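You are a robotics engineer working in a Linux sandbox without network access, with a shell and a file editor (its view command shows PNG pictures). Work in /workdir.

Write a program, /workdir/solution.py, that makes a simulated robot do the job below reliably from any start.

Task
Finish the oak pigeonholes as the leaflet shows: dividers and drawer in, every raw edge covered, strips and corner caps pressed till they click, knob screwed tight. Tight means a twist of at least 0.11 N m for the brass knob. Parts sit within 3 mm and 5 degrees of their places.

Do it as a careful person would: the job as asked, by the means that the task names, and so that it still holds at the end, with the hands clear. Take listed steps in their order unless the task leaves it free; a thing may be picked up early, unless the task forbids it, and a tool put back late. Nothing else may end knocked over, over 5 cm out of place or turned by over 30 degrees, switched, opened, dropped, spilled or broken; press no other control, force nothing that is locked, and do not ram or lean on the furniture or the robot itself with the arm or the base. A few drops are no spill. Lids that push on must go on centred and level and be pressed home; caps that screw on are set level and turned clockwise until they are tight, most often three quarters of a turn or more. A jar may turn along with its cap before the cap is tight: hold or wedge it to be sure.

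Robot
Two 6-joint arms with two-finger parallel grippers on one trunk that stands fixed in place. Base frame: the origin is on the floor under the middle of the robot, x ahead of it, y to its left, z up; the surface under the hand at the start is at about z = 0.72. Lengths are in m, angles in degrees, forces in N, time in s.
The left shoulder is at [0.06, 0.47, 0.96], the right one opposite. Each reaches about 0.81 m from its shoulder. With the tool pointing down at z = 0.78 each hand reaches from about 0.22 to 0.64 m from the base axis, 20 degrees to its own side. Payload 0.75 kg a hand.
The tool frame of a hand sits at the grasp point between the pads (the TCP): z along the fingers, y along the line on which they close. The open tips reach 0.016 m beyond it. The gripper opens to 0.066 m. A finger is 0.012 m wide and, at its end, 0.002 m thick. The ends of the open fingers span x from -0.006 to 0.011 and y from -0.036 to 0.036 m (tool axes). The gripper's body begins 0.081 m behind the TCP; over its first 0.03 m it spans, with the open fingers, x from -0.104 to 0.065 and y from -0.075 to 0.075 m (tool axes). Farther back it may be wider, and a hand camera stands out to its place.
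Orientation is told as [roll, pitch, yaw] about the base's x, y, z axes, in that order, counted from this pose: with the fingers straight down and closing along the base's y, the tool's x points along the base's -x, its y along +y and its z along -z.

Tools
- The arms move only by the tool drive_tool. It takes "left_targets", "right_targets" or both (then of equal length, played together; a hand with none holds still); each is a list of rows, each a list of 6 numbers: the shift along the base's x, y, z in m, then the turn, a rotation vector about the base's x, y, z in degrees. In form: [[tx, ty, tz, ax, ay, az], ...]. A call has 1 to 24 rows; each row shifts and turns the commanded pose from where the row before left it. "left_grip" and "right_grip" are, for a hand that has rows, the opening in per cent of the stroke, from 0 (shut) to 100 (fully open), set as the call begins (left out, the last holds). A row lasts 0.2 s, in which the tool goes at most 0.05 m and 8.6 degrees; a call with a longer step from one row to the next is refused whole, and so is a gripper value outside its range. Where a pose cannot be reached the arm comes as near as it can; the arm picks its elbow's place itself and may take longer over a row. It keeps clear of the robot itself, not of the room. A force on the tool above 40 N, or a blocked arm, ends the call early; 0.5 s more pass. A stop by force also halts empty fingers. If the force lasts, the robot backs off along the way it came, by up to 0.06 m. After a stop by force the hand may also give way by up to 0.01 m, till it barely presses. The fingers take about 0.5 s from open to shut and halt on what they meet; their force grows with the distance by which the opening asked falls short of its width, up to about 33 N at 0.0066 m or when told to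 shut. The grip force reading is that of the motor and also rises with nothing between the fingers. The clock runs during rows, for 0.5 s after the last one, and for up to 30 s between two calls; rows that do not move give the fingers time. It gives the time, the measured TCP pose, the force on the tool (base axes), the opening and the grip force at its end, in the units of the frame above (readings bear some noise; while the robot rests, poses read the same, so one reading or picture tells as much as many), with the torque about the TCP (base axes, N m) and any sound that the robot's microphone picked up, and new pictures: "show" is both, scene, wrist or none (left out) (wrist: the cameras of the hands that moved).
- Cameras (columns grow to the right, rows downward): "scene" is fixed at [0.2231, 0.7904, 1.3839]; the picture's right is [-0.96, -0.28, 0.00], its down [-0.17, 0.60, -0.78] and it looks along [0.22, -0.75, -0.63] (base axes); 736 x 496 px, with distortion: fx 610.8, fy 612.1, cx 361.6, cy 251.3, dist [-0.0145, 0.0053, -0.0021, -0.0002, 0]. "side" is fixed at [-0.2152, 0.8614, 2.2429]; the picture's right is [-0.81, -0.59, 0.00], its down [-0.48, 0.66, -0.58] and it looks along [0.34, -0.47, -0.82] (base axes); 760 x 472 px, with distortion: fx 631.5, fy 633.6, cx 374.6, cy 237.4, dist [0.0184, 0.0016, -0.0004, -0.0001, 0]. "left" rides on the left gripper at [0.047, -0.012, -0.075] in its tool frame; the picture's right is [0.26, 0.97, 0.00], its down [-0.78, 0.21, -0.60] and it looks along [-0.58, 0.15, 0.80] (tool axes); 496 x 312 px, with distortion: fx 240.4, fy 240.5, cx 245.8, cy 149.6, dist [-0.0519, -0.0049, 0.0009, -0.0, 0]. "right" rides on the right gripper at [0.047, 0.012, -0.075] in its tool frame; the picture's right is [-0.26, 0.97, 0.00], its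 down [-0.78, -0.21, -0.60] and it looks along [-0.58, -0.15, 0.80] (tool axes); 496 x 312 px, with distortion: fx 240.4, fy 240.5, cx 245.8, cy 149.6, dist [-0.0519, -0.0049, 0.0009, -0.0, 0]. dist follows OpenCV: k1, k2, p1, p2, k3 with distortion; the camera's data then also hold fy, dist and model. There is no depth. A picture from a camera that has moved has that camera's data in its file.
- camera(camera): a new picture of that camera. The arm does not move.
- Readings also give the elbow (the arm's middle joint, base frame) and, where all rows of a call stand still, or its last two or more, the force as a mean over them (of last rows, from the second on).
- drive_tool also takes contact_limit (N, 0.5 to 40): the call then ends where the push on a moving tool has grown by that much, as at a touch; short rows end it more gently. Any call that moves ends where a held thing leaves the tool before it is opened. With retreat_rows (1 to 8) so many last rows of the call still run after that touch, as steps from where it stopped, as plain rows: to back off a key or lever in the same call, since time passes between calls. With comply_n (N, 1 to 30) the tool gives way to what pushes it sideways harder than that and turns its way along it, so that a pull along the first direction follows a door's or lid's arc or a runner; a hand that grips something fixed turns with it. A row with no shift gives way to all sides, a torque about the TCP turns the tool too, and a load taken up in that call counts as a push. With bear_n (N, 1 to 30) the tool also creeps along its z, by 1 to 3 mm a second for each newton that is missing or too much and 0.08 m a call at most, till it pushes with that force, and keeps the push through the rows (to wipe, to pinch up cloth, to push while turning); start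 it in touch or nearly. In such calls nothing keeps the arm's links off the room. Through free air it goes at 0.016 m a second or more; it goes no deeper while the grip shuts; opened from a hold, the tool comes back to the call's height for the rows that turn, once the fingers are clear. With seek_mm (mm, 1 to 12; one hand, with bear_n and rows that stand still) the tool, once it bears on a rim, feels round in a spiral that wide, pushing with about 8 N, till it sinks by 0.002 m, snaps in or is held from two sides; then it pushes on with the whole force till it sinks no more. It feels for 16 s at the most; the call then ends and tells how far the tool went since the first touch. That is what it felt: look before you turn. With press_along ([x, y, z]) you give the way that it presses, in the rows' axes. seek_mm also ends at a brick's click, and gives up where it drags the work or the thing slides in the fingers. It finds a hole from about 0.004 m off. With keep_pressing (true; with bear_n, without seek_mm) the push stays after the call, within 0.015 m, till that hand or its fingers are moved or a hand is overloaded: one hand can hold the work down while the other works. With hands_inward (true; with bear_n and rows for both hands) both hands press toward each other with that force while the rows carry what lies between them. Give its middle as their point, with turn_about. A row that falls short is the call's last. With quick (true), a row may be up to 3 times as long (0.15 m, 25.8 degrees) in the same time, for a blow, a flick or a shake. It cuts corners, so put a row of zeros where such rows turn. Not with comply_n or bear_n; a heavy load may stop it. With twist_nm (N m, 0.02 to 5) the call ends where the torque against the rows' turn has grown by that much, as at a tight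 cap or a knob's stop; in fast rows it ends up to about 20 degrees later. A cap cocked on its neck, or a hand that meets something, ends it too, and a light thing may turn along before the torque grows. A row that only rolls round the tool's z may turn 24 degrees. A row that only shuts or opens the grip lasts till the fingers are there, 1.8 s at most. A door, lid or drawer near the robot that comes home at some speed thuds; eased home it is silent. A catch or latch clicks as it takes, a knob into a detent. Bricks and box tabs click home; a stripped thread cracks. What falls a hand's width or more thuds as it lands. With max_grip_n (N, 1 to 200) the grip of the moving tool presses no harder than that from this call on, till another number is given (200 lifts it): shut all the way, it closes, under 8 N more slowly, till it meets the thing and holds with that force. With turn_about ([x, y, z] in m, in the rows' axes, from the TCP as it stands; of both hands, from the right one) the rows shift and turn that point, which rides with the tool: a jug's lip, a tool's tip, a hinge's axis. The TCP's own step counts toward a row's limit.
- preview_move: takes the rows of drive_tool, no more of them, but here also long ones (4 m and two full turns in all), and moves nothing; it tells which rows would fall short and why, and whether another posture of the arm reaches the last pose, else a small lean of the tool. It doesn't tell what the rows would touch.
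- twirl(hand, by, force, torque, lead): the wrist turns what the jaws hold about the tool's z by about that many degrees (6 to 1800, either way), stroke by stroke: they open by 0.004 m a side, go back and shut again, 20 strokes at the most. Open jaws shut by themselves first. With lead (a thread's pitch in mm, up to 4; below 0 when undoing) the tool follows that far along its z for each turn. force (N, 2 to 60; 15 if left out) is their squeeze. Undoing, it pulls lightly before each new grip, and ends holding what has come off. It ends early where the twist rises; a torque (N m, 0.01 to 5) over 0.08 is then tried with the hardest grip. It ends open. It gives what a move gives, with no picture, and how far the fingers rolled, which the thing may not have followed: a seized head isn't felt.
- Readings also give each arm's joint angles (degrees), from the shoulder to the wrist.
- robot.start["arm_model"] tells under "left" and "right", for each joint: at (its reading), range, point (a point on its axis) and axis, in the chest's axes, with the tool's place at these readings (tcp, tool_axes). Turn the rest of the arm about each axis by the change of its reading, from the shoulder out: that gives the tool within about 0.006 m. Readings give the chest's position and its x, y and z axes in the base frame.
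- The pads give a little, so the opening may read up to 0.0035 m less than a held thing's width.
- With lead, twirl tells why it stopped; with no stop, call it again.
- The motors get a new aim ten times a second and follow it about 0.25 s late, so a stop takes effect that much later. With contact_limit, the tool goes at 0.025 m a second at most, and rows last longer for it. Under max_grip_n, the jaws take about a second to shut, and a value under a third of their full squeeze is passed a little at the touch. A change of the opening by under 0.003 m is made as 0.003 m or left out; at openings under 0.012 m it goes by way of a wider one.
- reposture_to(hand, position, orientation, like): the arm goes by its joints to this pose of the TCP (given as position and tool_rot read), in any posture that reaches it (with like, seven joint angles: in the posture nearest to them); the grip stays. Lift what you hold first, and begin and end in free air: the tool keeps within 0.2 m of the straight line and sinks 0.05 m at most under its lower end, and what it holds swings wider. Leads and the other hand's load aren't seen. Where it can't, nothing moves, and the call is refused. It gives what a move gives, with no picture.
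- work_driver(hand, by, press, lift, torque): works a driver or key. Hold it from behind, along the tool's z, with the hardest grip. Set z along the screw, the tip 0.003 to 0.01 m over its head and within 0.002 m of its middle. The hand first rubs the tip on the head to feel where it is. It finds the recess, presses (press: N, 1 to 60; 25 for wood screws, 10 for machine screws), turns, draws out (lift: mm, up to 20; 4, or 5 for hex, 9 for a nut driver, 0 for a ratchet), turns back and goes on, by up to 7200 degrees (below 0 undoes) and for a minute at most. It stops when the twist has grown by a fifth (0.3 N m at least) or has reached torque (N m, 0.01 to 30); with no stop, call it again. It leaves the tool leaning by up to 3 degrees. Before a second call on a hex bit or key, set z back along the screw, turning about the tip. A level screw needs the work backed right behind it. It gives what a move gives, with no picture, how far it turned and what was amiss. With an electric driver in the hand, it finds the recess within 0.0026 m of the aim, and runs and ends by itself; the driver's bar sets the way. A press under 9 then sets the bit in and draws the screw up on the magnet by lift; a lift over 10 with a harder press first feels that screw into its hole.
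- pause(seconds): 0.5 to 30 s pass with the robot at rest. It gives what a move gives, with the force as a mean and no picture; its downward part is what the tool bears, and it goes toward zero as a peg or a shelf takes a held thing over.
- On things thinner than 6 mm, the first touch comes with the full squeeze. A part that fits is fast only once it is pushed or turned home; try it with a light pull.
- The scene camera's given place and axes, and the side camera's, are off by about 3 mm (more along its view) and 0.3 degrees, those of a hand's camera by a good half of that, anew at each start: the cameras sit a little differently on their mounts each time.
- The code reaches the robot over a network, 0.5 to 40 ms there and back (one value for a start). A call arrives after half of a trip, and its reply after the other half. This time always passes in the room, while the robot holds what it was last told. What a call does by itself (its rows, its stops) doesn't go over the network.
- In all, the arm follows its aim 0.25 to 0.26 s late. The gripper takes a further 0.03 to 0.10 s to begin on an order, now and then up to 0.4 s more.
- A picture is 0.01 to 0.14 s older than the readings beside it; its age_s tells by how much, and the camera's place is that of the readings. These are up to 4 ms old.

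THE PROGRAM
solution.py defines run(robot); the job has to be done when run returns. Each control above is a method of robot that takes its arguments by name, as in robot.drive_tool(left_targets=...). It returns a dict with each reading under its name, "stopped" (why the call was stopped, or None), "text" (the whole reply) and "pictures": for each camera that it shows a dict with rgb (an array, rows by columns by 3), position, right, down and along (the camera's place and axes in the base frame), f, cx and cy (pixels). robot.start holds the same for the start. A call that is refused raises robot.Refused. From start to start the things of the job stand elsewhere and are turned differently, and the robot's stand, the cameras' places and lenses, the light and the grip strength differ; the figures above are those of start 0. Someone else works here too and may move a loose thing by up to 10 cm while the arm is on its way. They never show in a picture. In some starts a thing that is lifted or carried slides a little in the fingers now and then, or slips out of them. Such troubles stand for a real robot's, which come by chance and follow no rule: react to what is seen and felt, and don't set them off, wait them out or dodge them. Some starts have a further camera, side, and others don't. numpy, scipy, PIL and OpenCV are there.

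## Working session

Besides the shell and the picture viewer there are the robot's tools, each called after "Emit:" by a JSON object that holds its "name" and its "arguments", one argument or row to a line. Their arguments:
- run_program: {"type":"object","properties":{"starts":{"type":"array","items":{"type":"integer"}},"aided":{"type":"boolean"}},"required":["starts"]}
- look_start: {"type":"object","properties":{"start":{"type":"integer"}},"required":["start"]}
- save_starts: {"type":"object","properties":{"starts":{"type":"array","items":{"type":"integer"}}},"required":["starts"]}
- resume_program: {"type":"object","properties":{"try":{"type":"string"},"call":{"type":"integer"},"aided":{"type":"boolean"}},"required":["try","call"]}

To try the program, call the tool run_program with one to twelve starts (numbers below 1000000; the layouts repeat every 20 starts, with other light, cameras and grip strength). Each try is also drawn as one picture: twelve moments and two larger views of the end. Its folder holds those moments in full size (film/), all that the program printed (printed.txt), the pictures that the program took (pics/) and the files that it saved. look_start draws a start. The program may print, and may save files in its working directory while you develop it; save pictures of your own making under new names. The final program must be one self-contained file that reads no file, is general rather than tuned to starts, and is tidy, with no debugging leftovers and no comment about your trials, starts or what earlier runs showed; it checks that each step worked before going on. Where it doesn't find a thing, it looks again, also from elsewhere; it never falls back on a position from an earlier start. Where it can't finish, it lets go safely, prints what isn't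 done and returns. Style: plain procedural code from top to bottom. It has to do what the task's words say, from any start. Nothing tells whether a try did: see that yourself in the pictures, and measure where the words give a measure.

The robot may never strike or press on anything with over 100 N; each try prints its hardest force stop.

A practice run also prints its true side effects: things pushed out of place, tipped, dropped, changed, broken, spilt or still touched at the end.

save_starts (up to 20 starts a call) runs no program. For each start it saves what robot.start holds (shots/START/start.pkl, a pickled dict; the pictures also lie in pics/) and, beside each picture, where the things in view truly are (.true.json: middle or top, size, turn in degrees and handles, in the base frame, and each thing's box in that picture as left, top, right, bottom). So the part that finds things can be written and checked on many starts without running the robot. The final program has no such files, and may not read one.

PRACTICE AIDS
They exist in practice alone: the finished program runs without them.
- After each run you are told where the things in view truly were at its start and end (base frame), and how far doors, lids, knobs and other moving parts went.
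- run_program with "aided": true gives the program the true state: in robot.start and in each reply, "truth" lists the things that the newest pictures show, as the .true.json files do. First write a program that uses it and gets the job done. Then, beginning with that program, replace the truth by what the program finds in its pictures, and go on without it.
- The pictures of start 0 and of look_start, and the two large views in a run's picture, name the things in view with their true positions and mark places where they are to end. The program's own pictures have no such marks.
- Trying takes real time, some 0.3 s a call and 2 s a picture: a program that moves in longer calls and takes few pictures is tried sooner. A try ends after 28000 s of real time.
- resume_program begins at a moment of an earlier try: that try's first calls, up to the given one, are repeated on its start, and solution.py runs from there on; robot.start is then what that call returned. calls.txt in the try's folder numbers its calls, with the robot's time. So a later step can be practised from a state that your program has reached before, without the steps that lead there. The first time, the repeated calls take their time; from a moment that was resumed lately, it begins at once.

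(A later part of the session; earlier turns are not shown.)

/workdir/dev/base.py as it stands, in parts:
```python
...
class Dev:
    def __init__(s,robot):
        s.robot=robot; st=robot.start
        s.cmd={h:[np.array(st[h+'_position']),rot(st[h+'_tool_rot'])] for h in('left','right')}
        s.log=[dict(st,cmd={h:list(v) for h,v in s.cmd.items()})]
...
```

View /workdir/tmp/m1.png

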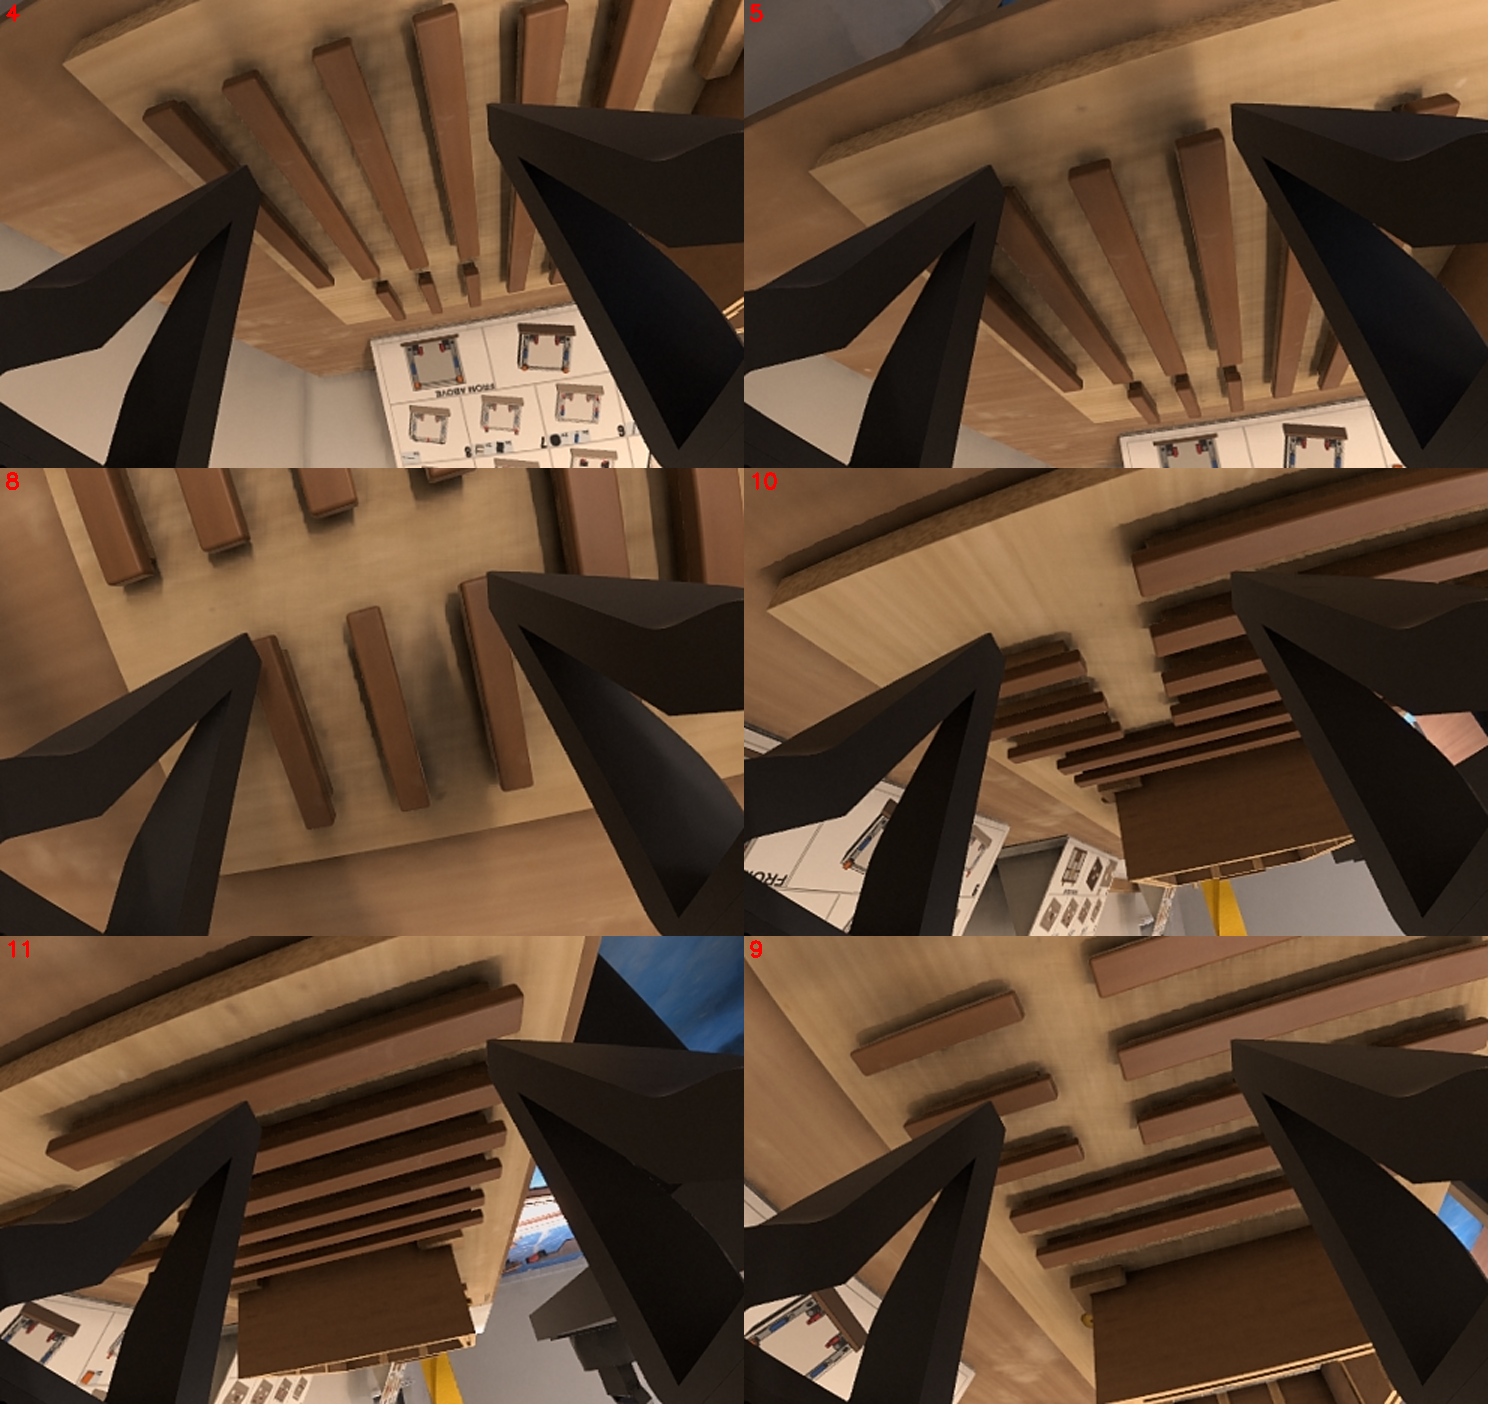

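View /workdir/tmp/m2.png

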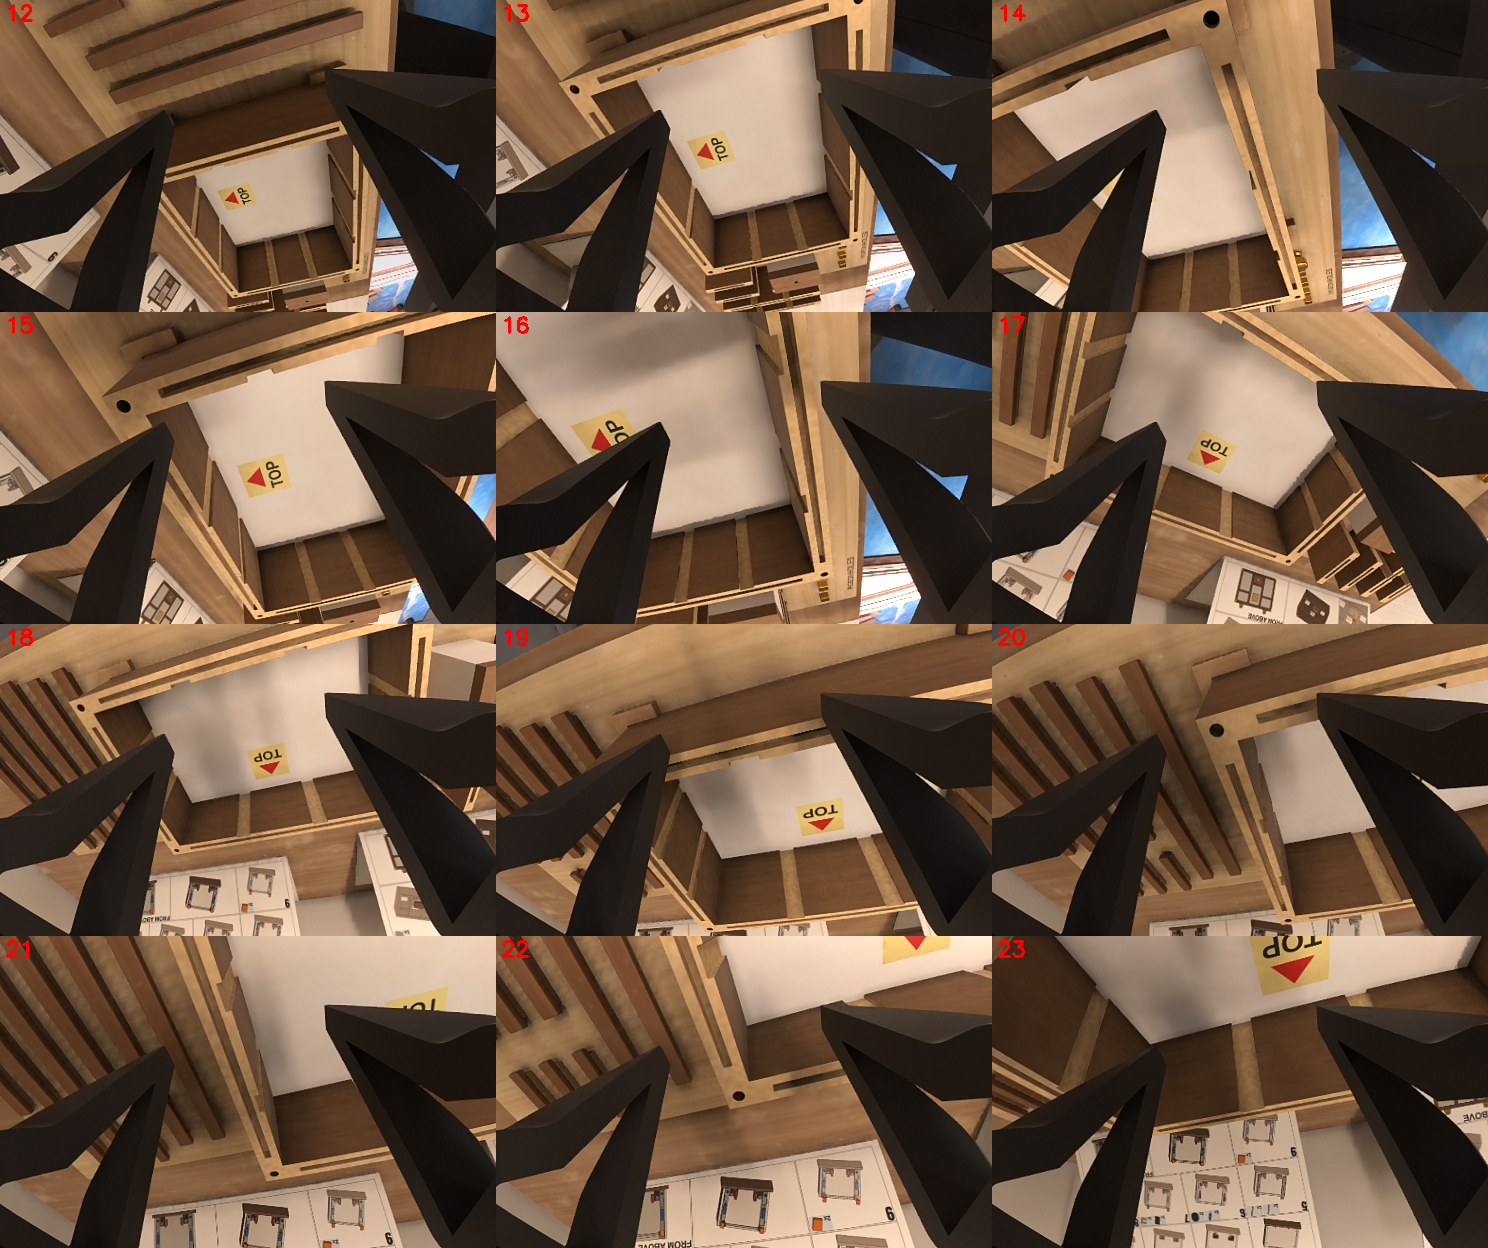

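View /workdir/tmp/m.png

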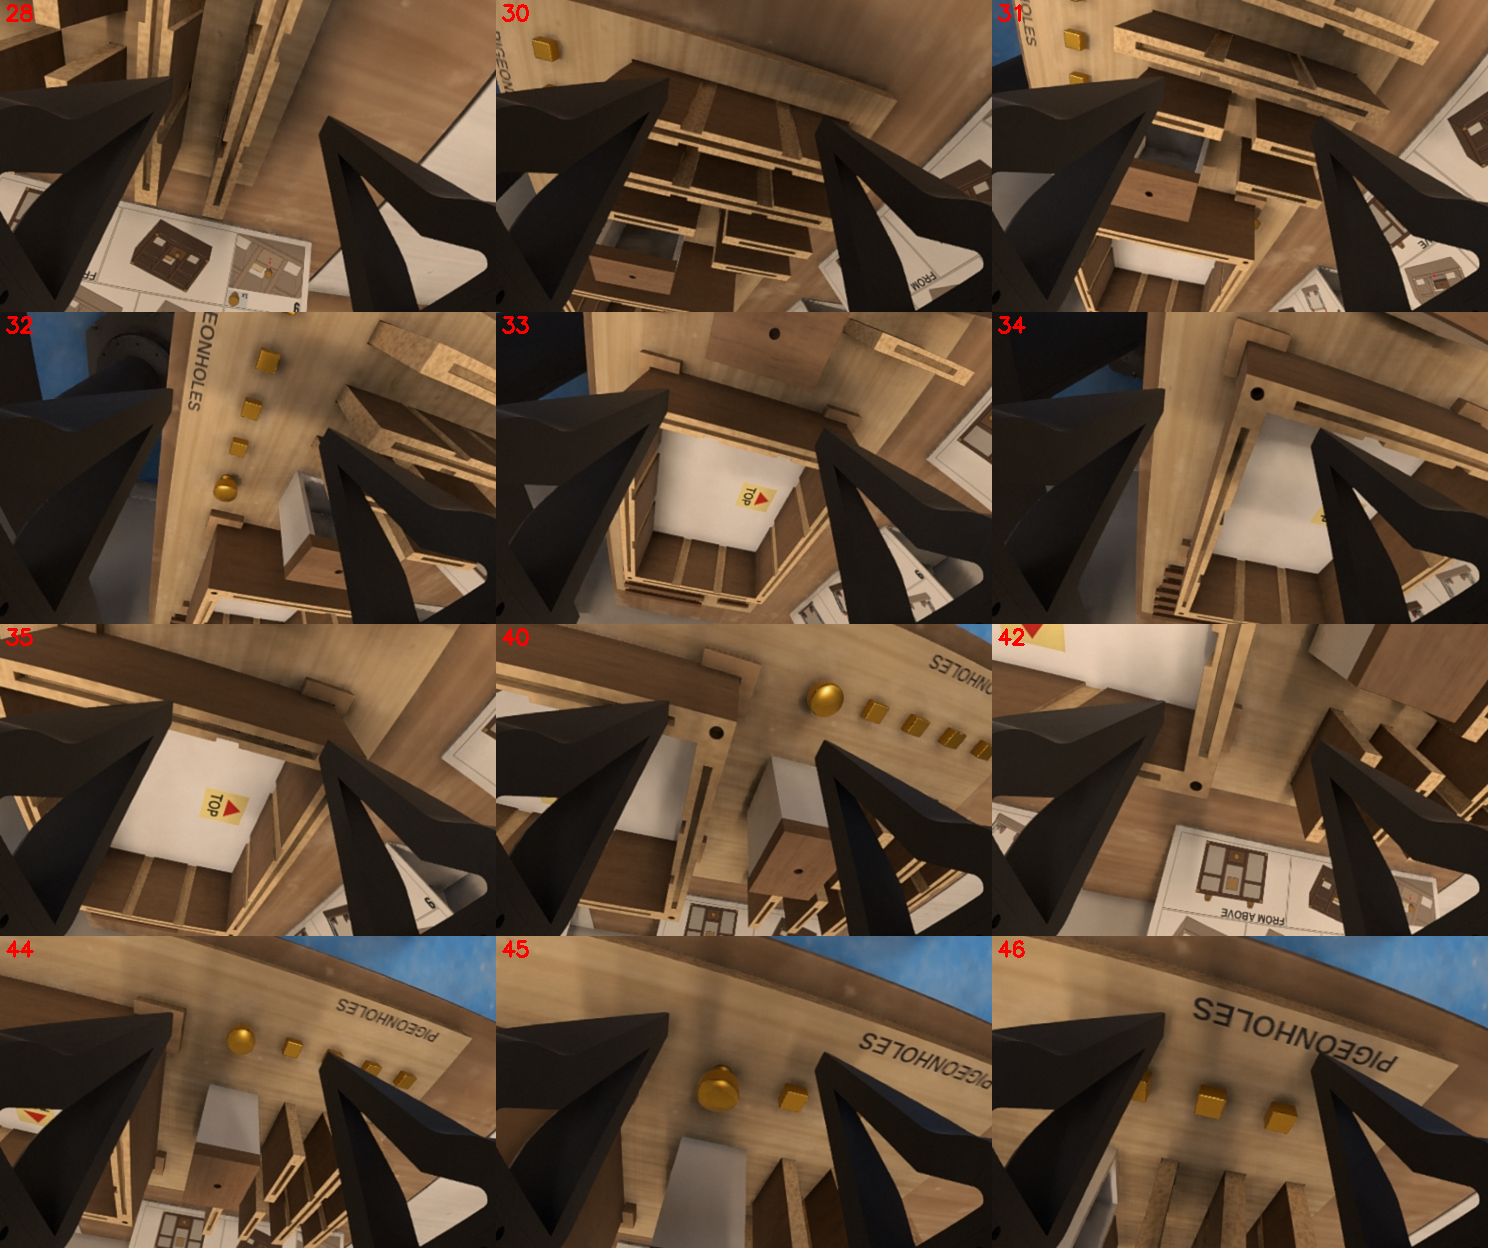

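```bash
cd /workdir; mkdir -p src; cat > src/a_head.py <<'E'
"""Assembles the oak pigeonholes with two arms, guided by the hand cameras.

Lengths are in mm and poses are 4 x 4 matrices.  The kit frame lies on the
packing board under the middle of the carcass: x toward the carcass's TOP,
z up.  Each picture is matched against a drawing of the kit, which tells where
the camera and the part in the fingers really are.
"""
import cv2
import numpy as np
from scipy import ndimage
from scipy.spatial.transform import Rotation


# ---------------------------------------------------------------- poses

def pose(x=0.0, y=0.0, z=0.0, yaw=0.0, pitch=0.0, roll=0.0):
    T = np.eye(4)
    T[:3, :3] = Rotation.from_euler("ZYX", [yaw, pitch, roll], degrees=True).as_matrix()
    T[:3, 3] = x, y, z
    return T


def inv(T):
    out = np.eye(4)
    out[:3, :3] = T[:3, :3].T
    out[:3, 3] = -T[:3, :3].T @ T[:3, 3]
    return out


def apply(T, points):
    return np.asarray(points, float) @ T[:3, :3].T + T[:3, 3]


def from_step(v):
    """The pose of a shift (mm) and a rotation vector (degrees)."""
    T = np.eye(4)
    T[:3, :3] = Rotation.from_rotvec(np.radians(v[3:6])).as_matrix()
    T[:3, 3] = v[:3]
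    return T


def to_step(T):
    return np.r_[T[:3, 3], np.degrees(Rotation.from_matrix(T[:3, :3]).as_rotvec())]


def step_map(T):
    """Turns a small step in the frame T into the same step in T's parent frame."""
    R = T[:3, :3]
    A = np.zeros((6, 6))
    A[:3, :3] = A[3:, 3:] = R
    A[:3, 3:] = np.radians(np.cross(T[:3, 3], R.T).T)
    return A


def spread(*sigmas):
    return np.diag(np.square(np.array(sigmas, float)))

E
cat > src/c_vision.py <<'E'

# ---------------------------------------------------------------- pictures

def read_picture(picture):
    """What the matching needs of a picture: lens, stated pose, colours, the robot's own pixels."""
    rgb = np.asarray(picture["rgb"], np.float32)
    soft = cv2.GaussianBlur(rgb, (0, 0), 1.3)
    red, green, blue = soft[..., 0], soft[..., 1], soft[..., 2]
    robot = ((red < 75) & (red - blue < 0.30 * red + 2.5)).astype(np.uint8)
    robot = cv2.morphologyEx(robot, cv2.MORPH_OPEN, np.ones((5, 5), np.uint8))
    stated = np.eye(4)
    stated[:3, :3] = Rotation.from_matrix(np.array([picture[k] for k in ("right", "down", "along")]).T).as_matrix()
    stated[:3, 3] = np.array(picture["position"]) * 1000
    return {"rgb": rgb, "stated": stated, "size": np.array(rgb.shape[1::-1]),
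            "robot": cv2.dilate(robot, np.ones((3, 3), np.uint8)).astype(np.float32),
            "f": np.array([picture["f"], picture.get("fy", picture["f"])]),
            "centre": np.array([picture["cx"], picture["cy"]]) + PIXEL_SHIFT,
            "dist": np.array(picture.get("dist", np.zeros(5)), float)}


def distort(view, xy):
    k1, k2, p1, p2, k3 = view["dist"]
    x, y = xy[..., 0], xy[..., 1]
    r2 = np.minimum(x * x + y * y, 3.0)
    gain = 1 + r2 * (k1 + r2 * (k2 + r2 * k3))
    return np.stack([x * gain + 2 * p1 * x * y + p2 * (r2 + 2 * x * x),
                     y * gain + 2 * p2 * x * y + p1 * (r2 + 2 * y * y)], -1)


def project(view, points):
    """Pixels of points that are given in the camera's frame."""
    return distort(view, points[..., :2] / np.maximum(points[..., 2:], 1.0)) * view["f"] + view["centre"]


def rays_of(view, pixels):
    wanted = (pixels - view["centre"]) / view["f"]
    xy = wanted.copy()
    for _ in range(7):
        xy += wanted - distort(view, xy)
    return np.concatenate([xy, np.ones_like(xy[..., :1])], -1)


def sample(image, pixels):
    flat = np.asarray(pixels, np.float32).reshape(len(pixels), -1, 2)
    out = [cv2.remap(image, part[..., 0], part[..., 1], cv2.INTER_LINEAR, borderMode=cv2.BORDER_REPLICATE)
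           for part in np.array_split(flat, len(flat) // 30000 + 1)]
    return np.concatenate(out).reshape(pixels.shape[:-1] + image.shape[2:])


def in_frame(view, pixels, margin):
    return np.all((pixels > margin) & (pixels < view["size"] - 1 - margin), -1)


# ---------------------------------------------------------------- drawing the kit

def slabs(origin, inverse, lo, hi):
    a, b = (lo - origin) * inverse, (hi - origin) * inverse
    return np.minimum(a, b), np.maximum(a, b)


def cast(bodies, camera, rays):
    """Depth and paint that each ray of the camera meets first, and the index of that body."""
    depth = np.full(len(rays), 1e9)
    paint = np.full(len(rays), NOTHING)
    owner = np.full(len(rays), -1)
    for index, (shape, T) in enumerate(bodies):
        local = inv(T) @ camera
        origin, way = local[:3, 3], rays @ local[:3, :3].T
        inverse = 1 / np.where(np.abs(way) < 1e-9, 1e-9, way)
        for lo, hi, paints, cuts, _ in shape["blocks"]:
            near, far = slabs(origin, inverse, lo, hi)
            enter, leave = near.max(1), far.min(1)
            hit = np.flatnonzero((enter < leave) & (enter > 0) & (enter < depth))
            if not len(hit):
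                continue
            enter, leave, met = enter[hit], leave[hit], paints[near[hit].argmax(1)]
            for cut_lo, cut_hi, cut_paints in cuts:
                near, far = slabs(origin, inverse[hit], cut_lo, cut_hi)
                inside = (near.max(1) < enter + 1e-4) & (far.min(1) > enter)
                enter = np.where(inside, far.min(1), enter)
                met = np.where(inside, cut_paints[far.argmin(1)], met)
            good = (enter < leave - 1e-4) & (enter < depth[hit])
            depth[hit[good]], paint[hit[good]], owner[hit[good]] = enter[good], met[good], index
        for centre, radius, disc_paint in shape["discs"]:
            at = (centre[2] - origin[2]) * inverse[:, 2]
            off = origin[:2] + at[:, None] * way[:, :2] - centre[:2]
            good = (at > 0) & (at < depth + 0.3) & (np.hypot(*off.T) < radius)
            depth[good], paint[good], owner[good] = at[good], disc_paint, index
    return depth, paint, owner


def outline(view, bodies, camera, wanted, spacing):
    """Points along the visible edges of the wanted bodies, with the change of colour across each."""
    found = []
    for index in wanted:
        shape, T = bodies[index]
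        to_camera = inv(camera) @ T
        points = apply(to_camera, shape["points"])
        pixels = project(view, points)
        along = project(view, points + shape["steps"] @ to_camera[:3, :3].T) - pixels
        length = np.hypot(*along.T) + 1e-9
        chosen = shape["lottery"] < length / spacing
        ids = np.flatnonzero(chosen & (points[:, 2] > 15) & in_frame(view, pixels, 2))
        along = along[ids] / length[ids, None]
        found.append((np.full(len(ids), index), ids, points[ids], pixels[ids], along[:, ::-1] * [1, -1],
                      apply(to_camera, shape["points"][ids] - rounding(shape, ids, inv(to_camera)[:3, 3]))))
    body, ids, sharp, pixels, normal, points = (np.concatenate(column) for column in zip(*found))
    probes = pixels + np.array([-0.35, 0.35, -1.6, 1.6])[:, None, None] * normal
    depth, paint, owner = (a.reshape(4, -1) for a in cast(bodies, camera, rays_of(view, probes.reshape(-1, 2))))
    slack = 1.0 + 0.012 * sharp[:, 2]
    own = (owner[:2] == body) & (np.abs(depth[:2] - sharp[:, 2]) < slack)
    seen = own.any(0) & (depth[:2].min(0) > sharp[:, 2] - 2 * slack) & (paint[0] != paint[1])
    seen &= (paint[2] == paint[0]) & (paint[3] == paint[1]) & (paint[:2] != ROBOT).all(0)
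    edges = {"body": body, "id": ids, "point": points, "normal": normal, "before": paint[0], "after": paint[1],
             "pixel": project(view, points)}
    return {key: value[seen] for key, value in edges.items()}


def rounding(shape, ids, eye):
    """How far the visible line of a rounded edge lies inside the sharp corner."""
    a, b = shape["faces"][ids, 0], shape["faces"][ids, 1]
    to_eye = eye - shape["points"][ids]
    ea, eb = np.sum(to_eye * a, 1, keepdims=True), np.sum(to_eye * b, 1, keepdims=True)
    way = np.where(ea * eb < 0, np.abs(eb) * a + np.abs(ea) * b, a + b)
    way /= np.linalg.norm(way, axis=1, keepdims=True) + 1e-9
    return shape["radii"][ids, None] * (a + b - way)


# ---------------------------------------------------------------- matching edges

def edge_profiles(view, edges, reach):
    """How well each step across each edge fits the colours that should meet there (0 to 1)."""
    steps = np.arange(-reach - 1.5, reach + 1.6, 0.5)
    normal = edges["normal"][:, None]
    line = edges["pixel"][:, None] + steps[:, None] * normal
    tangent = normal[..., ::-1] * [1, -1]
    colour = sum(sample(view["rgb"], line + k * tangent) for k in (-1.5, -0.5, 0.5, 1.5)) / 4
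    colour = ndimage.gaussian_filter1d(colour, 1.0, axis=1)
    before, after = colour[:, :-6], colour[:, 6:]
    change = (np.log(after + 12) - np.log(before + 12)) @ COLOUR_AXES.T
    expected = (np.log(COLOURS[edges["after"]] + 12) - np.log(COLOURS[edges["before"]] + 12)) @ COLOUR_AXES.T
    size = np.linalg.norm(expected, axis=1)[:, None] + 1e-9
    along = np.einsum("nsk,nk->ns", change, expected) / size
    agreement = np.clip(along / (np.linalg.norm(change, axis=2) + 1e-6), 0, 1)
    fit = np.tanh(np.maximum(along, 0) / (0.45 * size + 0.1)) * agreement ** 2
    slope = np.linalg.norm(colour[:, 4:-2] - colour[:, 2:-4], axis=2)
    blind = (sample(view["robot"], line) > 0) | ~in_frame(view, line, 1)
    blind = ndimage.maximum_filter1d(blind, 7, axis=1)[:, 3:-3]
    return steps[3:-3], np.where(blind, 0, fit), slope, blind


def edge_candidates(view, edges, reach, count):
    """The best few places across each edge: offsets in pixels, their fit, and whether the edge is hidden."""
    steps, fit, slope, blind = edge_profiles(view, edges, reach)
    left, mid, right = slope[:, :-2], slope[:, 1:-1], slope[:, 2:]
    score = np.where((mid > left) & (mid >= right), fit[:, 1:-1], 0)
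    offset = steps[1:-1] + 0.25 * np.clip((left - right) / np.minimum(left + right - 2 * mid, -1e-6), -1, 1)
    best = np.argsort(-score, 1)[:, :count]
    return np.take_along_axis(offset, best, 1), np.take_along_axis(score, best, 1), blind[:, len(steps) // 2]


def edge_jacobian(view, edges, frame):
    """Pixels that each edge moves across itself per step of a frame (given in the camera's) that carries it."""
    points = edges["point"]
    pull = np.stack([np.sum((project(view, points + 0.01 * axis) - edges["pixel"]) * edges["normal"], 1) / 0.01
                     for axis in np.eye(3)], 1) @ frame[:3, :3]
    return np.c_[pull, np.radians(np.cross(apply(inv(frame), points), pull))]


def solve_edges(jacobian, offsets, scores, mean, prior, search):
    """The step that lays most edges on candidates, and the information gained."""
    values, vectors = np.linalg.eigh(prior)
    root = vectors * np.sqrt(np.maximum(values, 0))
    J, offsets = jacobian @ root, offsets - (jacobian @ mean)[:, None]
    sway = np.sqrt(np.mean(np.sum(J * J, 1)))
    starts = np.linalg.lstsq(root, -mean, rcond=1e-6)[0][None]
    widths = [1.2, 0.8, 0.6, 0.6]
    if search:
        starts = np.r_[starts, np.random.default_rng(0).normal(size=(search, len(mean)))]
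        widths = list(np.geomspace(max(0.3 * sway, 1.5), 0.8, 9)) + [0.6]
    for width in widths:
        miss = offsets - (starts @ J.T)[..., None]
        near = scores * np.exp(-0.5 * (miss / width) ** 2)
        merit = EDGE_WORTH * near.max(2).sum(1) - 0.5 * np.sum(starts ** 2, 1)
        keep = np.argsort(-merit)[:max(12, len(starts) // 4)]
        share = near[keep] / (near[keep].sum(2, keepdims=True) + 0.25) * scores * EDGE_WORTH / width ** 2
        weight = share.sum(2)
        H = (J.T * weight[:, None]) @ J + np.eye(len(mean))
        starts = np.linalg.solve(H, ((share * offsets).sum(2) @ J)[..., None])[..., 0]
    return mean + root @ starts[0], (jacobian.T * weight[0]) @ jacobian


def match(view, bodies, camera, wanted, frame, prior, carried):
    """Corrects a frame (given in the kit's) so that the wanted bodies' edges fit the picture.

    The frame carries the camera or the wanted bodies.  Gives the step in that
    frame, the information on it, the share of edges that fit and their number.
    """
    total, info, share, count = np.eye(4), np.zeros((6, 6)), 0.0, 0
    rounds = [(True, 8.0), (True, 6.0), (False, 4.0), (False, 4.0)]
    for number, (search, spacing) in enumerate(rounds):
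        motion = frame @ total @ inv(frame)
        eye = motion @ camera if carried == "camera" else camera
        placed = [(shape, motion @ T if carried == "bodies" and i in wanted else T)
                  for i, (shape, T) in enumerate(bodies)]
        edges = outline(view, placed, eye, wanted, spacing)
        contrast = np.log((COLOURS[edges["after"]] + 12) / (COLOURS[edges["before"]] + 12)) @ COLOUR_AXES.T
        edges = {key: value[np.linalg.norm(contrast, axis=1) > MIN_CONTRAST] for key, value in edges.items()}
        if len(edges["id"]) < 6:
            return np.zeros(6), np.zeros((6, 6)), 0.0, 0
        jacobian = edge_jacobian(view, edges, inv(eye) @ frame @ total) * (-1 if carried == "camera" else 1)
        sway = np.sqrt(np.mean(np.sum(jacobian @ prior * jacobian, 1)))
        reach = np.ceil(np.clip(3 * sway, 4, [60, 10, 4, 4][number]))
        offsets, scores, hidden = edge_candidates(view, edges, reach, int(2 + reach // 12))
        tries = int(np.clip(8 * sway ** 1.5, 20, 600) if number == 0 else 20) if search else 0
        step, info = solve_edges(jacobian, offsets, scores, -to_step(total), prior, tries)
        total = total @ from_step(step)
        fits = ((np.abs(offsets - (jacobian @ step)[:, None]) < 1.0) & (scores > 0.3)).any(1)
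        count, share = fits.sum(), fits.sum() / max(np.sum(~hidden | fits), 1)
    return to_step(total), info, share, count

E
cat > dev/kitp.py <<'E'
import numpy as np
from lib0 import *
P0=dict(bx0=-160,bx1=170,by0=-440,by1=400,ox=110,oy=150.5,ix=94,iy=134.5,H=90,floor=6,gy=47.5,gw=17,gd=3,sx=32,sw=13,slw=5,sll=122,slm=82,hx=102,hy=142.5,hr=3.5,
 lx0=35,lx1=75,ly=20, ut=16,ul=193,ugx=32,ugw=13,ugd=3,usl=82,uslw=5,st=12,sl=84,ssl=28,dz=72,
 th=6,stw=16,stz=16,ssx=110,ssy=-298,ssp=39,sslen=78,ssw=12,sr=1.0,rw=14,rin=4,
 cw=16,cz=10,cr=1.0,dfx=77,dfy=54,dft=12,dbx=72,dby0=-24,dby1=24,dhr=2.5,
 brh=12,brt=8,brl=30,brg=1)
def build(p):
    g=type('o',(),p)
    wall=[OAK,OAK,RAW]; gr=[RAW_SIDE,RAW_SIDE,RAW_SIDE]; sl=[SLOT]*3
    cuts=[((-g.ix,-g.iy,g.floor),(g.ix,g.iy,g.H),[OAK,OAK,WHITE])]
    gr=[RAW_SIDE,RAW_SIDE,WHITE]
    for s in(-1,1):
        for t in(-1,1):
            cuts.append(((s*g.ix,t*g.gy-g.gw/2,g.floor),(s*(g.ix+g.gd),t*g.gy+g.gw/2,g.H),gr))
            cuts.append(((t*g.sx-g.sw/2,s*g.iy,g.floor),(t*g.sx+g.sw/2,s*(g.iy+g.gd),g.H),gr))
        cx=(g.ox+g.ix)/2;cy=(g.oy+g.iy)/2
        cuts.append(((s*cx-g.slw/2,-g.sll,g.H-9),(s*cx+g.slw/2,g.sll,g.H),sl))
        cuts.append(((-g.slm,s*cy-g.slw/2,g.H-9),(g.slm,s*cy+g.slw/2,g.H),sl))
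    cuts=cuts[1:]+cuts
    carc=make_shape([block((-g.ox,-g.oy,0),(g.ox,g.oy,g.H),wall,cuts),block((g.lx0,-g.ly,g.floor),(g.lx1,g.ly,g.floor+.1),[LABEL]*3)],
        [((s*g.hx,t*g.hy,g.H),g.hr,HOLE) for s in(-1,1) for t in(-1,1)])
    bl=[block((g.bx0,g.by0,-18),(g.bx1,g.by1,0),[BOARD_SIDE,BOARD_SIDE,BOARD]),block((-175,-3000,-40),(3000,3000,-18),[TABLE]*3)]
    for s in(-1,1):
        for t in(-1,1):
            x,y=g.ox+g.brg,g.oy+g.brg
            bl.append(block((s*(x+g.brt),t*(y+g.brt),0),(s*(x+g.brt-g.brl),t*y,g.brh),[RAW_SIDE,RAW_SIDE,BRACKET]))
            bl.append(block((s*(x+g.brt),t*(y+g.brt),0),(s*x,t*(y+g.brt-g.brl),g.brh),[RAW_SIDE,RAW_SIDE,BRACKET]))
    strips=[(0,-220,268,g.stw),(0,-259,268,g.stw)]+[(-50,-298-39*i,187,g.stw) for i in range(4)]+[(g.ssx,g.ssy-g.ssp*i,g.sslen,g.ssw) for i in range(3)]
    for x,y,l,w in strips:
        ww=w-g.stw+g.rw
        bl.append(block((x-l/2+g.rin,y-ww/2,0),(x+l/2-g.rin,y+ww/2,g.stz-g.th),[REST]*3))
    board=make_shape(bl)
    gr=[RAW_SIDE]*3
    up=make_shape([block((-g.ul/2,-g.ut/2,-84),(g.ul/2,g.ut/2,0),[RAW_SIDE,OAK,RAW],
        [((t*g.ugx-g.ugw/2,s*g.ut/2,-84),(t*g.ugx+g.ugw/2,s*(g.ut/2-g.ugd),0),gr) for s in(-1,1) for t in(-1,1)]+[((-g.usl,-g.uslw/2,-9),(g.usl,g.uslw/2,0),sl)])])
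    sh=make_shape([block((-g.sl/2,-g.st/2,-84),(g.sl/2,g.st/2,0),[RAW_SIDE,OAK,RAW],[((-g.ssl,-g.uslw/2,-9),(g.ssl,g.uslw/2,0),sl)])])
    cap=make_shape([block((-g.cw/2,-g.cw/2,-10),(g.cw/2,g.cw/2,0),[BRASS_SIDE,BRASS_SIDE,BRASS],radius=g.cr)])
    dr=make_shape([block((-g.dfx/2,-g.dfy/2,-g.dft),(g.dfx/2,g.dfy/2,0),[OAK,OAK,FRONT],radius=.5),
        block((-g.dbx/2,g.dby0,-92),(g.dbx/2,g.dby1,-g.dft),[GREY]*3,[((-g.dbx/2+4,g.dby0+4,-88),(g.dbx/2-4,g.dby1,-g.dft-4),[INSIDE]*3)])],[((0,0,0),g.dhr,HOLE)])
    B=[(board,pose()),(carc,pose())]
    B+=[(up,pose(55,y,g.dz)) for y in(375,325)]+[(sh,pose(x,y,g.dz)) for x,y in((110,275),(0,275),(110,225))]
    B+=[(cap,pose(-110,y,g.cz)) for y in(375,333,291,249)]+[(dr,pose(-5,210,92))]
    for x,y,l,w in strips: B.append((make_shape([block((-l/2,-w/2,-g.th),(l/2,w/2,0),[STRIP_SIDE,STRIP_SIDE,STRIP],radius=g.sr)]),pose(x,y,g.stz)))
    return B
E
cat > src/b_paint.py <<'E'

# ---------------------------------------------------------------- paints and shapes

(NOTHING, ROBOT, TABLE, BOARD, BOARD_SIDE, BRACKET, REST, OAK, RAW, RAW_SIDE, SLOT, HOLE, WHITE, LABEL,
 STRIP, STRIP_SIDE, BRASS, BRASS_SIDE, FRONT, GREY, INSIDE) = range(21)
COLOURS = np.array([(140, 110, 85), (30, 28, 26), (135, 95, 62), (160, 120, 75), (120, 85, 50), (150, 108, 70),
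                    (45, 28, 15), (65, 42, 25), (205, 155, 98), (125, 88, 50), (70, 48, 25), (30, 20, 12),
                    (190, 165, 145), (205, 165, 85), (125, 80, 50), (70, 42, 22), (170, 110, 20), (120, 75, 10),
                    (150, 105, 72), (140, 120, 105), (70, 62, 55)], float)
COLOUR_AXES = np.array([(0.33, 0.34, 0.33), (2.0, -2.0, 0.0), (0.5, 0.5, -1.0)])
MIN_CONTRAST = 0.3
EDGE_WORTH = 0.5
PIXEL_SHIFT = 0.0


def block(a, b, paints, cuts=(), radius=0.0):
    """A box between two corners, with the paints of its x, y and z faces and the boxes cut out of it."""
    cuts = [(np.minimum(p, q), np.maximum(p, q), np.array(inner)) for p, q, inner in cuts]
    return np.minimum(a, b), np.maximum(a, b), np.array(paints), cuts, radius


def make_shape(blocks, discs=()):
    """A rigid shape of blocks and level discs, with points along all its edges."""
    boxes = {}
    for lo, hi, _, cuts, radius in blocks:
        boxes[tuple(lo), tuple(hi)] = radius
        boxes.update({(tuple(p), tuple(q)): 0.0 for p, q, _ in cuts})
    lines = []
    for corners, radius in boxes.items():
        corners = np.array(corners, float)
        for axis in range(3):
            u, v = (axis + 1) % 3, (axis + 2) % 3
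            length = corners[1, axis] - corners[0, axis]
            if not 2 * radius + 1 < length < 2000:
                continue
            count = COUNT(length)
            for i, j in ((0, 0), (0, 1), (1, 0), (1, 1)):
                points = np.zeros((count, 3))
                points[:, u], points[:, v] = corners[i, u], corners[j, v]
                points[:, axis] = corners[0, axis] + radius + (np.arange(count) + 0.5) / count * (length - 2 * radius)
                faces = [np.eye(3)[u] * (2 * i - 1), np.eye(3)[v] * (2 * j - 1)]
                lines.append((points, np.tile(np.eye(3)[axis] * length / count, (count, 1)),
                              np.tile(faces, (count, 1, 1)), np.full(count, radius)))
    for centre, radius, _ in discs:
        angle = np.arange(24) * np.pi / 12
        out = np.c_[np.cos(angle), np.sin(angle), 0 * angle]
        lines.append((centre + radius * out, np.cross([0, 0, 1], out) * radius * np.pi / 12,
                      np.stack([out, out], 1), 0 * angle))
    points, steps, faces, radii = (np.concatenate(column) for column in zip(*lines))
    return {"blocks": blocks, "discs": [(np.array(c, float), r, p) for c, r, p in discs], "points": points,
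            "steps": steps, "faces": faces, "radii": radii, "lottery": np.arange(len(points)) * 0.618034 % 1}

E
cat > dev/lib0.py <<'E'
_cnt={'rec':None,'play':None}
def COUNT(length):
    if _cnt['play'] is not None: return next(_cnt['play'])
    c=int(length/1.5)+1
    if _cnt['rec'] is not None: _cnt['rec'].append(c)
    return c
for f in('a_head','b_paint','c_vision'): exec(compile(open(f'/workdir/src/{f}.py').read(),f,'exec'))
np.set_printoptions(precision=2,suppress=True,linewidth=170)
KIT0=pose(448,0,738)
def overlay(view,bodies,camera,k=1.5,wanted=None,label=None,spacing=3):
    e=outline(view,bodies,camera,wanted or range(len(bodies)),spacing)
    im=cv2.resize(view['rgb'].astype(np.uint8)[...,::-1],None,fx=k,fy=k,interpolation=cv2.INTER_CUBIC)
    if len(e['id']):
        off,sc,hid=edge_candidates(view,e,4,2)
        ok=((np.abs(off)<1)&(sc>.3)).any(1)
        for p,o,h in zip(e['pixel'],ok,hid):
            q=np.round((p+.5)*k-.5).astype(int)
            if not h: im[q[1]:q[1]+(2 if k>1.2 else 1),q[0]:q[0]+(2 if k>1.2 else 1)]=(0,255,0) if o else (255,0,255)
    if label: cv2.putText(im,label,(5,20),0,.6,(0,0,255),2)
    return im
E
cat > tmp/a.py <<'E'
import sys; sys.path.insert(0,'dev')
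from kitp import *; import pickle,time; from mont import grid
L=pickle.load(open('runs/003_start3/log.pkl','rb'))
B=build(P0)
v=read_picture(L[-1]['pictures']['scene'])
t=time.time();im=overlay(v,B,inv(KIT0)@v['stated'],2);print(time.time()-t)
v=read_picture(L[25]['pictures']['scene'])
im=overlay(v,B,inv(KIT0)@v['stated'],2.5)
cv2.imwrite('tmp/m.png',im[200:,400:1500])
E
python3 tmp/a.py
```

```text
0.17795777320861816
```

View /workdir/tmp/m.png

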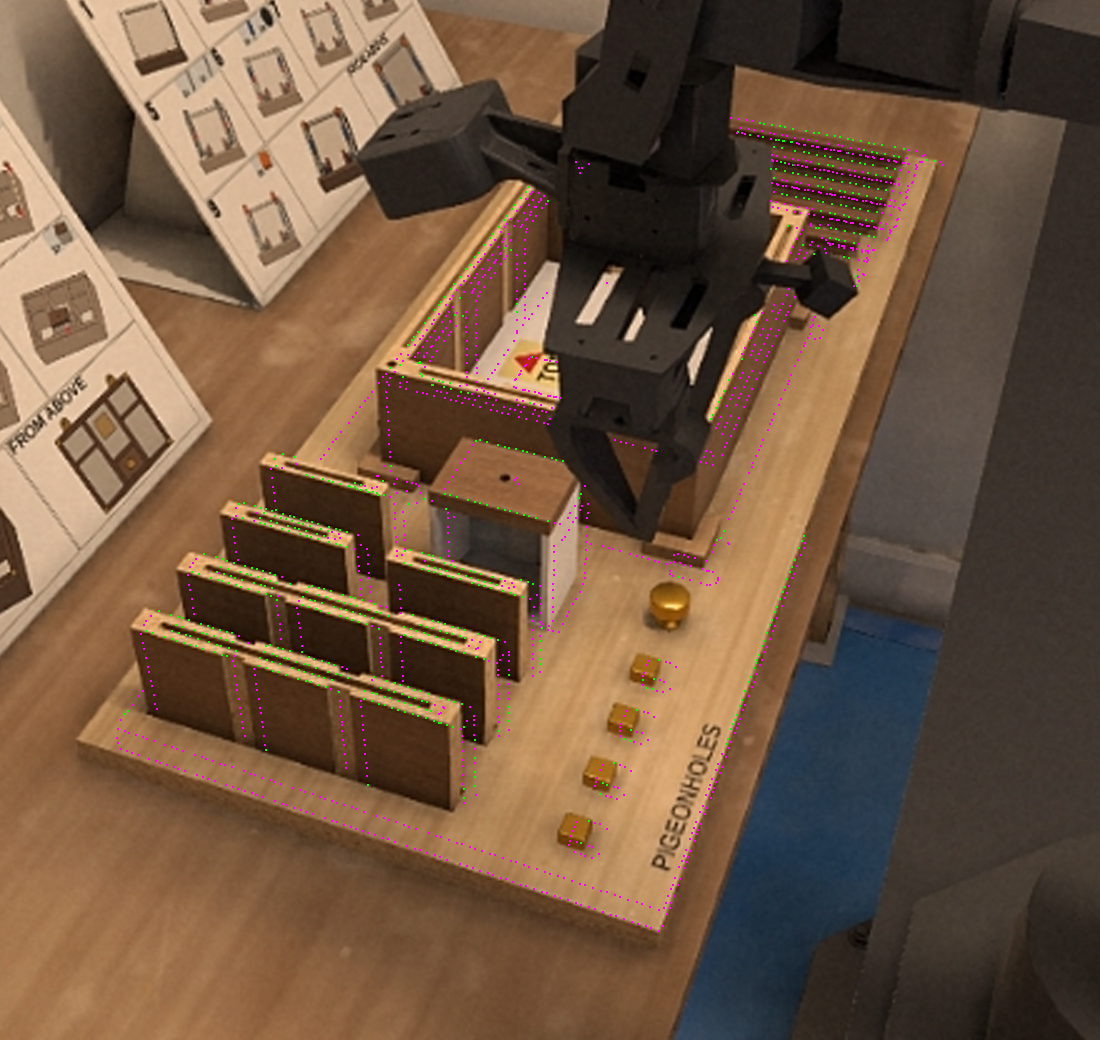

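```bash
cd /workdir; python3 - <<'E'
s=open('dev/kitp.py').read()
s=s.replace("P0=dict(bx0=-160,bx1=170,by0=-440,by1=400,","P0=dict(kx=0,ky=0,bx0=-158,bx1=178,by0=-440,by1=420,")
s=s.replace("(carc,pose())","(carc,pose(g.kx,g.ky))")
s=s.replace("block((s*(x+g.brt),t*(y+g.brt),0),(s*(x+g.brt-g.brl),t*y,g.brh)","block((g.kx+s*(x+g.brt),g.ky+t*(y+g.brt),0),(g.kx+s*(x+g.brt-g.brl),g.ky+t*y,g.brh)")
s=s.replace("block((s*(x+g.brt),t*(y+g.brt),0),(s*x,t*(y+g.brt-g.brl),g.brh)","block((g.kx+s*(x+g.brt),g.ky+t*(y+g.brt),0),(g.kx+s*x,g.ky+t*(y+g.brt-g.brl),g.brh)")
open('dev/kitp.py','w').write(s)
E
cat > tmp/a.py <<'E'
import sys; sys.path.insert(0,'dev')
from kitp import *; import pickle,time; from mont import grid
B=build(P0); ims=[]
for i in (0,2,3,9,10,11,15,16,18):
    s=pickle.load(open(f'shots/{i}/start.pkl','rb'))
    v=read_picture(s['pictures']['scene']); cam=inv(KIT0)@v['stated']
    t=time.time()
    st,info,sh,n=match(v,B,cam,list(range(2,len(B))),cam,spread(3,3,4,.3,.3,.3),'camera')
    cam=cam@from_step(st)
    st2,info,sh2,n2=match(v,B,cam,[1],np.eye(4),spread(10,15,5,.01,.01,.01),'bodies')
    print(i,st,round(sh,2),n,st2,round(sh2,2),n2,round(time.time()-t,2))
    BB=list(B);BB[1]=(B[1][0],from_step(st2))
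    if i in(9,): cv2.imwrite('tmp/m.png',overlay(v,BB,cam,2.5)[150:,300:1400])
E
python3 tmp/a.py
```

```text
0 [ 6.07 -1.96 -0.8  -0.01  0.02  0.09] 0.81 853 [  4.77 -14.05   1.1   -0.    -0.     0.  ] 0.85 450 0.38
2 [-0.5  -2.64 -4.02  0.05 -0.27 -0.28] 0.8 722 [  4.91 -14.21   0.95  -0.    -0.     0.  ] 0.86 421 0.35
3 [ 3.06  1.99 -7.94  0.06  0.3   0.33] 0.81 708 [  5.04 -14.04   1.01  -0.    -0.     0.  ] 0.85 410 0.37
9 [ 0.17  0.24 -4.73  0.36  0.12 -0.04] 0.81 904 [  4.84 -14.29   0.9    0.    -0.     0.  ] 0.85 563 0.38
10 [-0.64  1.86  2.2  -0.06 -0.05  0.06] 0.84 308 [  3.92 -15.05   0.28   0.    -0.    -0.  ] 0.9 380 0.25
11 [-0.44  0.45 -5.23 -0.11  0.06 -0.18] 0.82 723 [  4.8  -14.01   1.31  -0.    -0.     0.  ] 0.87 443 0.34
15 [ 2.25  0.51 -1.9  -0.04  0.22 -0.07] 0.76 382 [  4.71 -15.5   -0.64  -0.     0.    -0.  ] 0.81 357 0.25
16 [ 1.26  2.71 -4.13  0.04  0.05  0.16] 0.7 487 [  4.43 -14.35   1.16  -0.     0.    -0.  ] 0.81 376 0.26
18 [0.38 1.31 1.14 0.07 0.16 0.15] 0.83 336 [  3.69 -15.06  -0.4   -0.    -0.    -0.  ] 0.82 408 0.23
```

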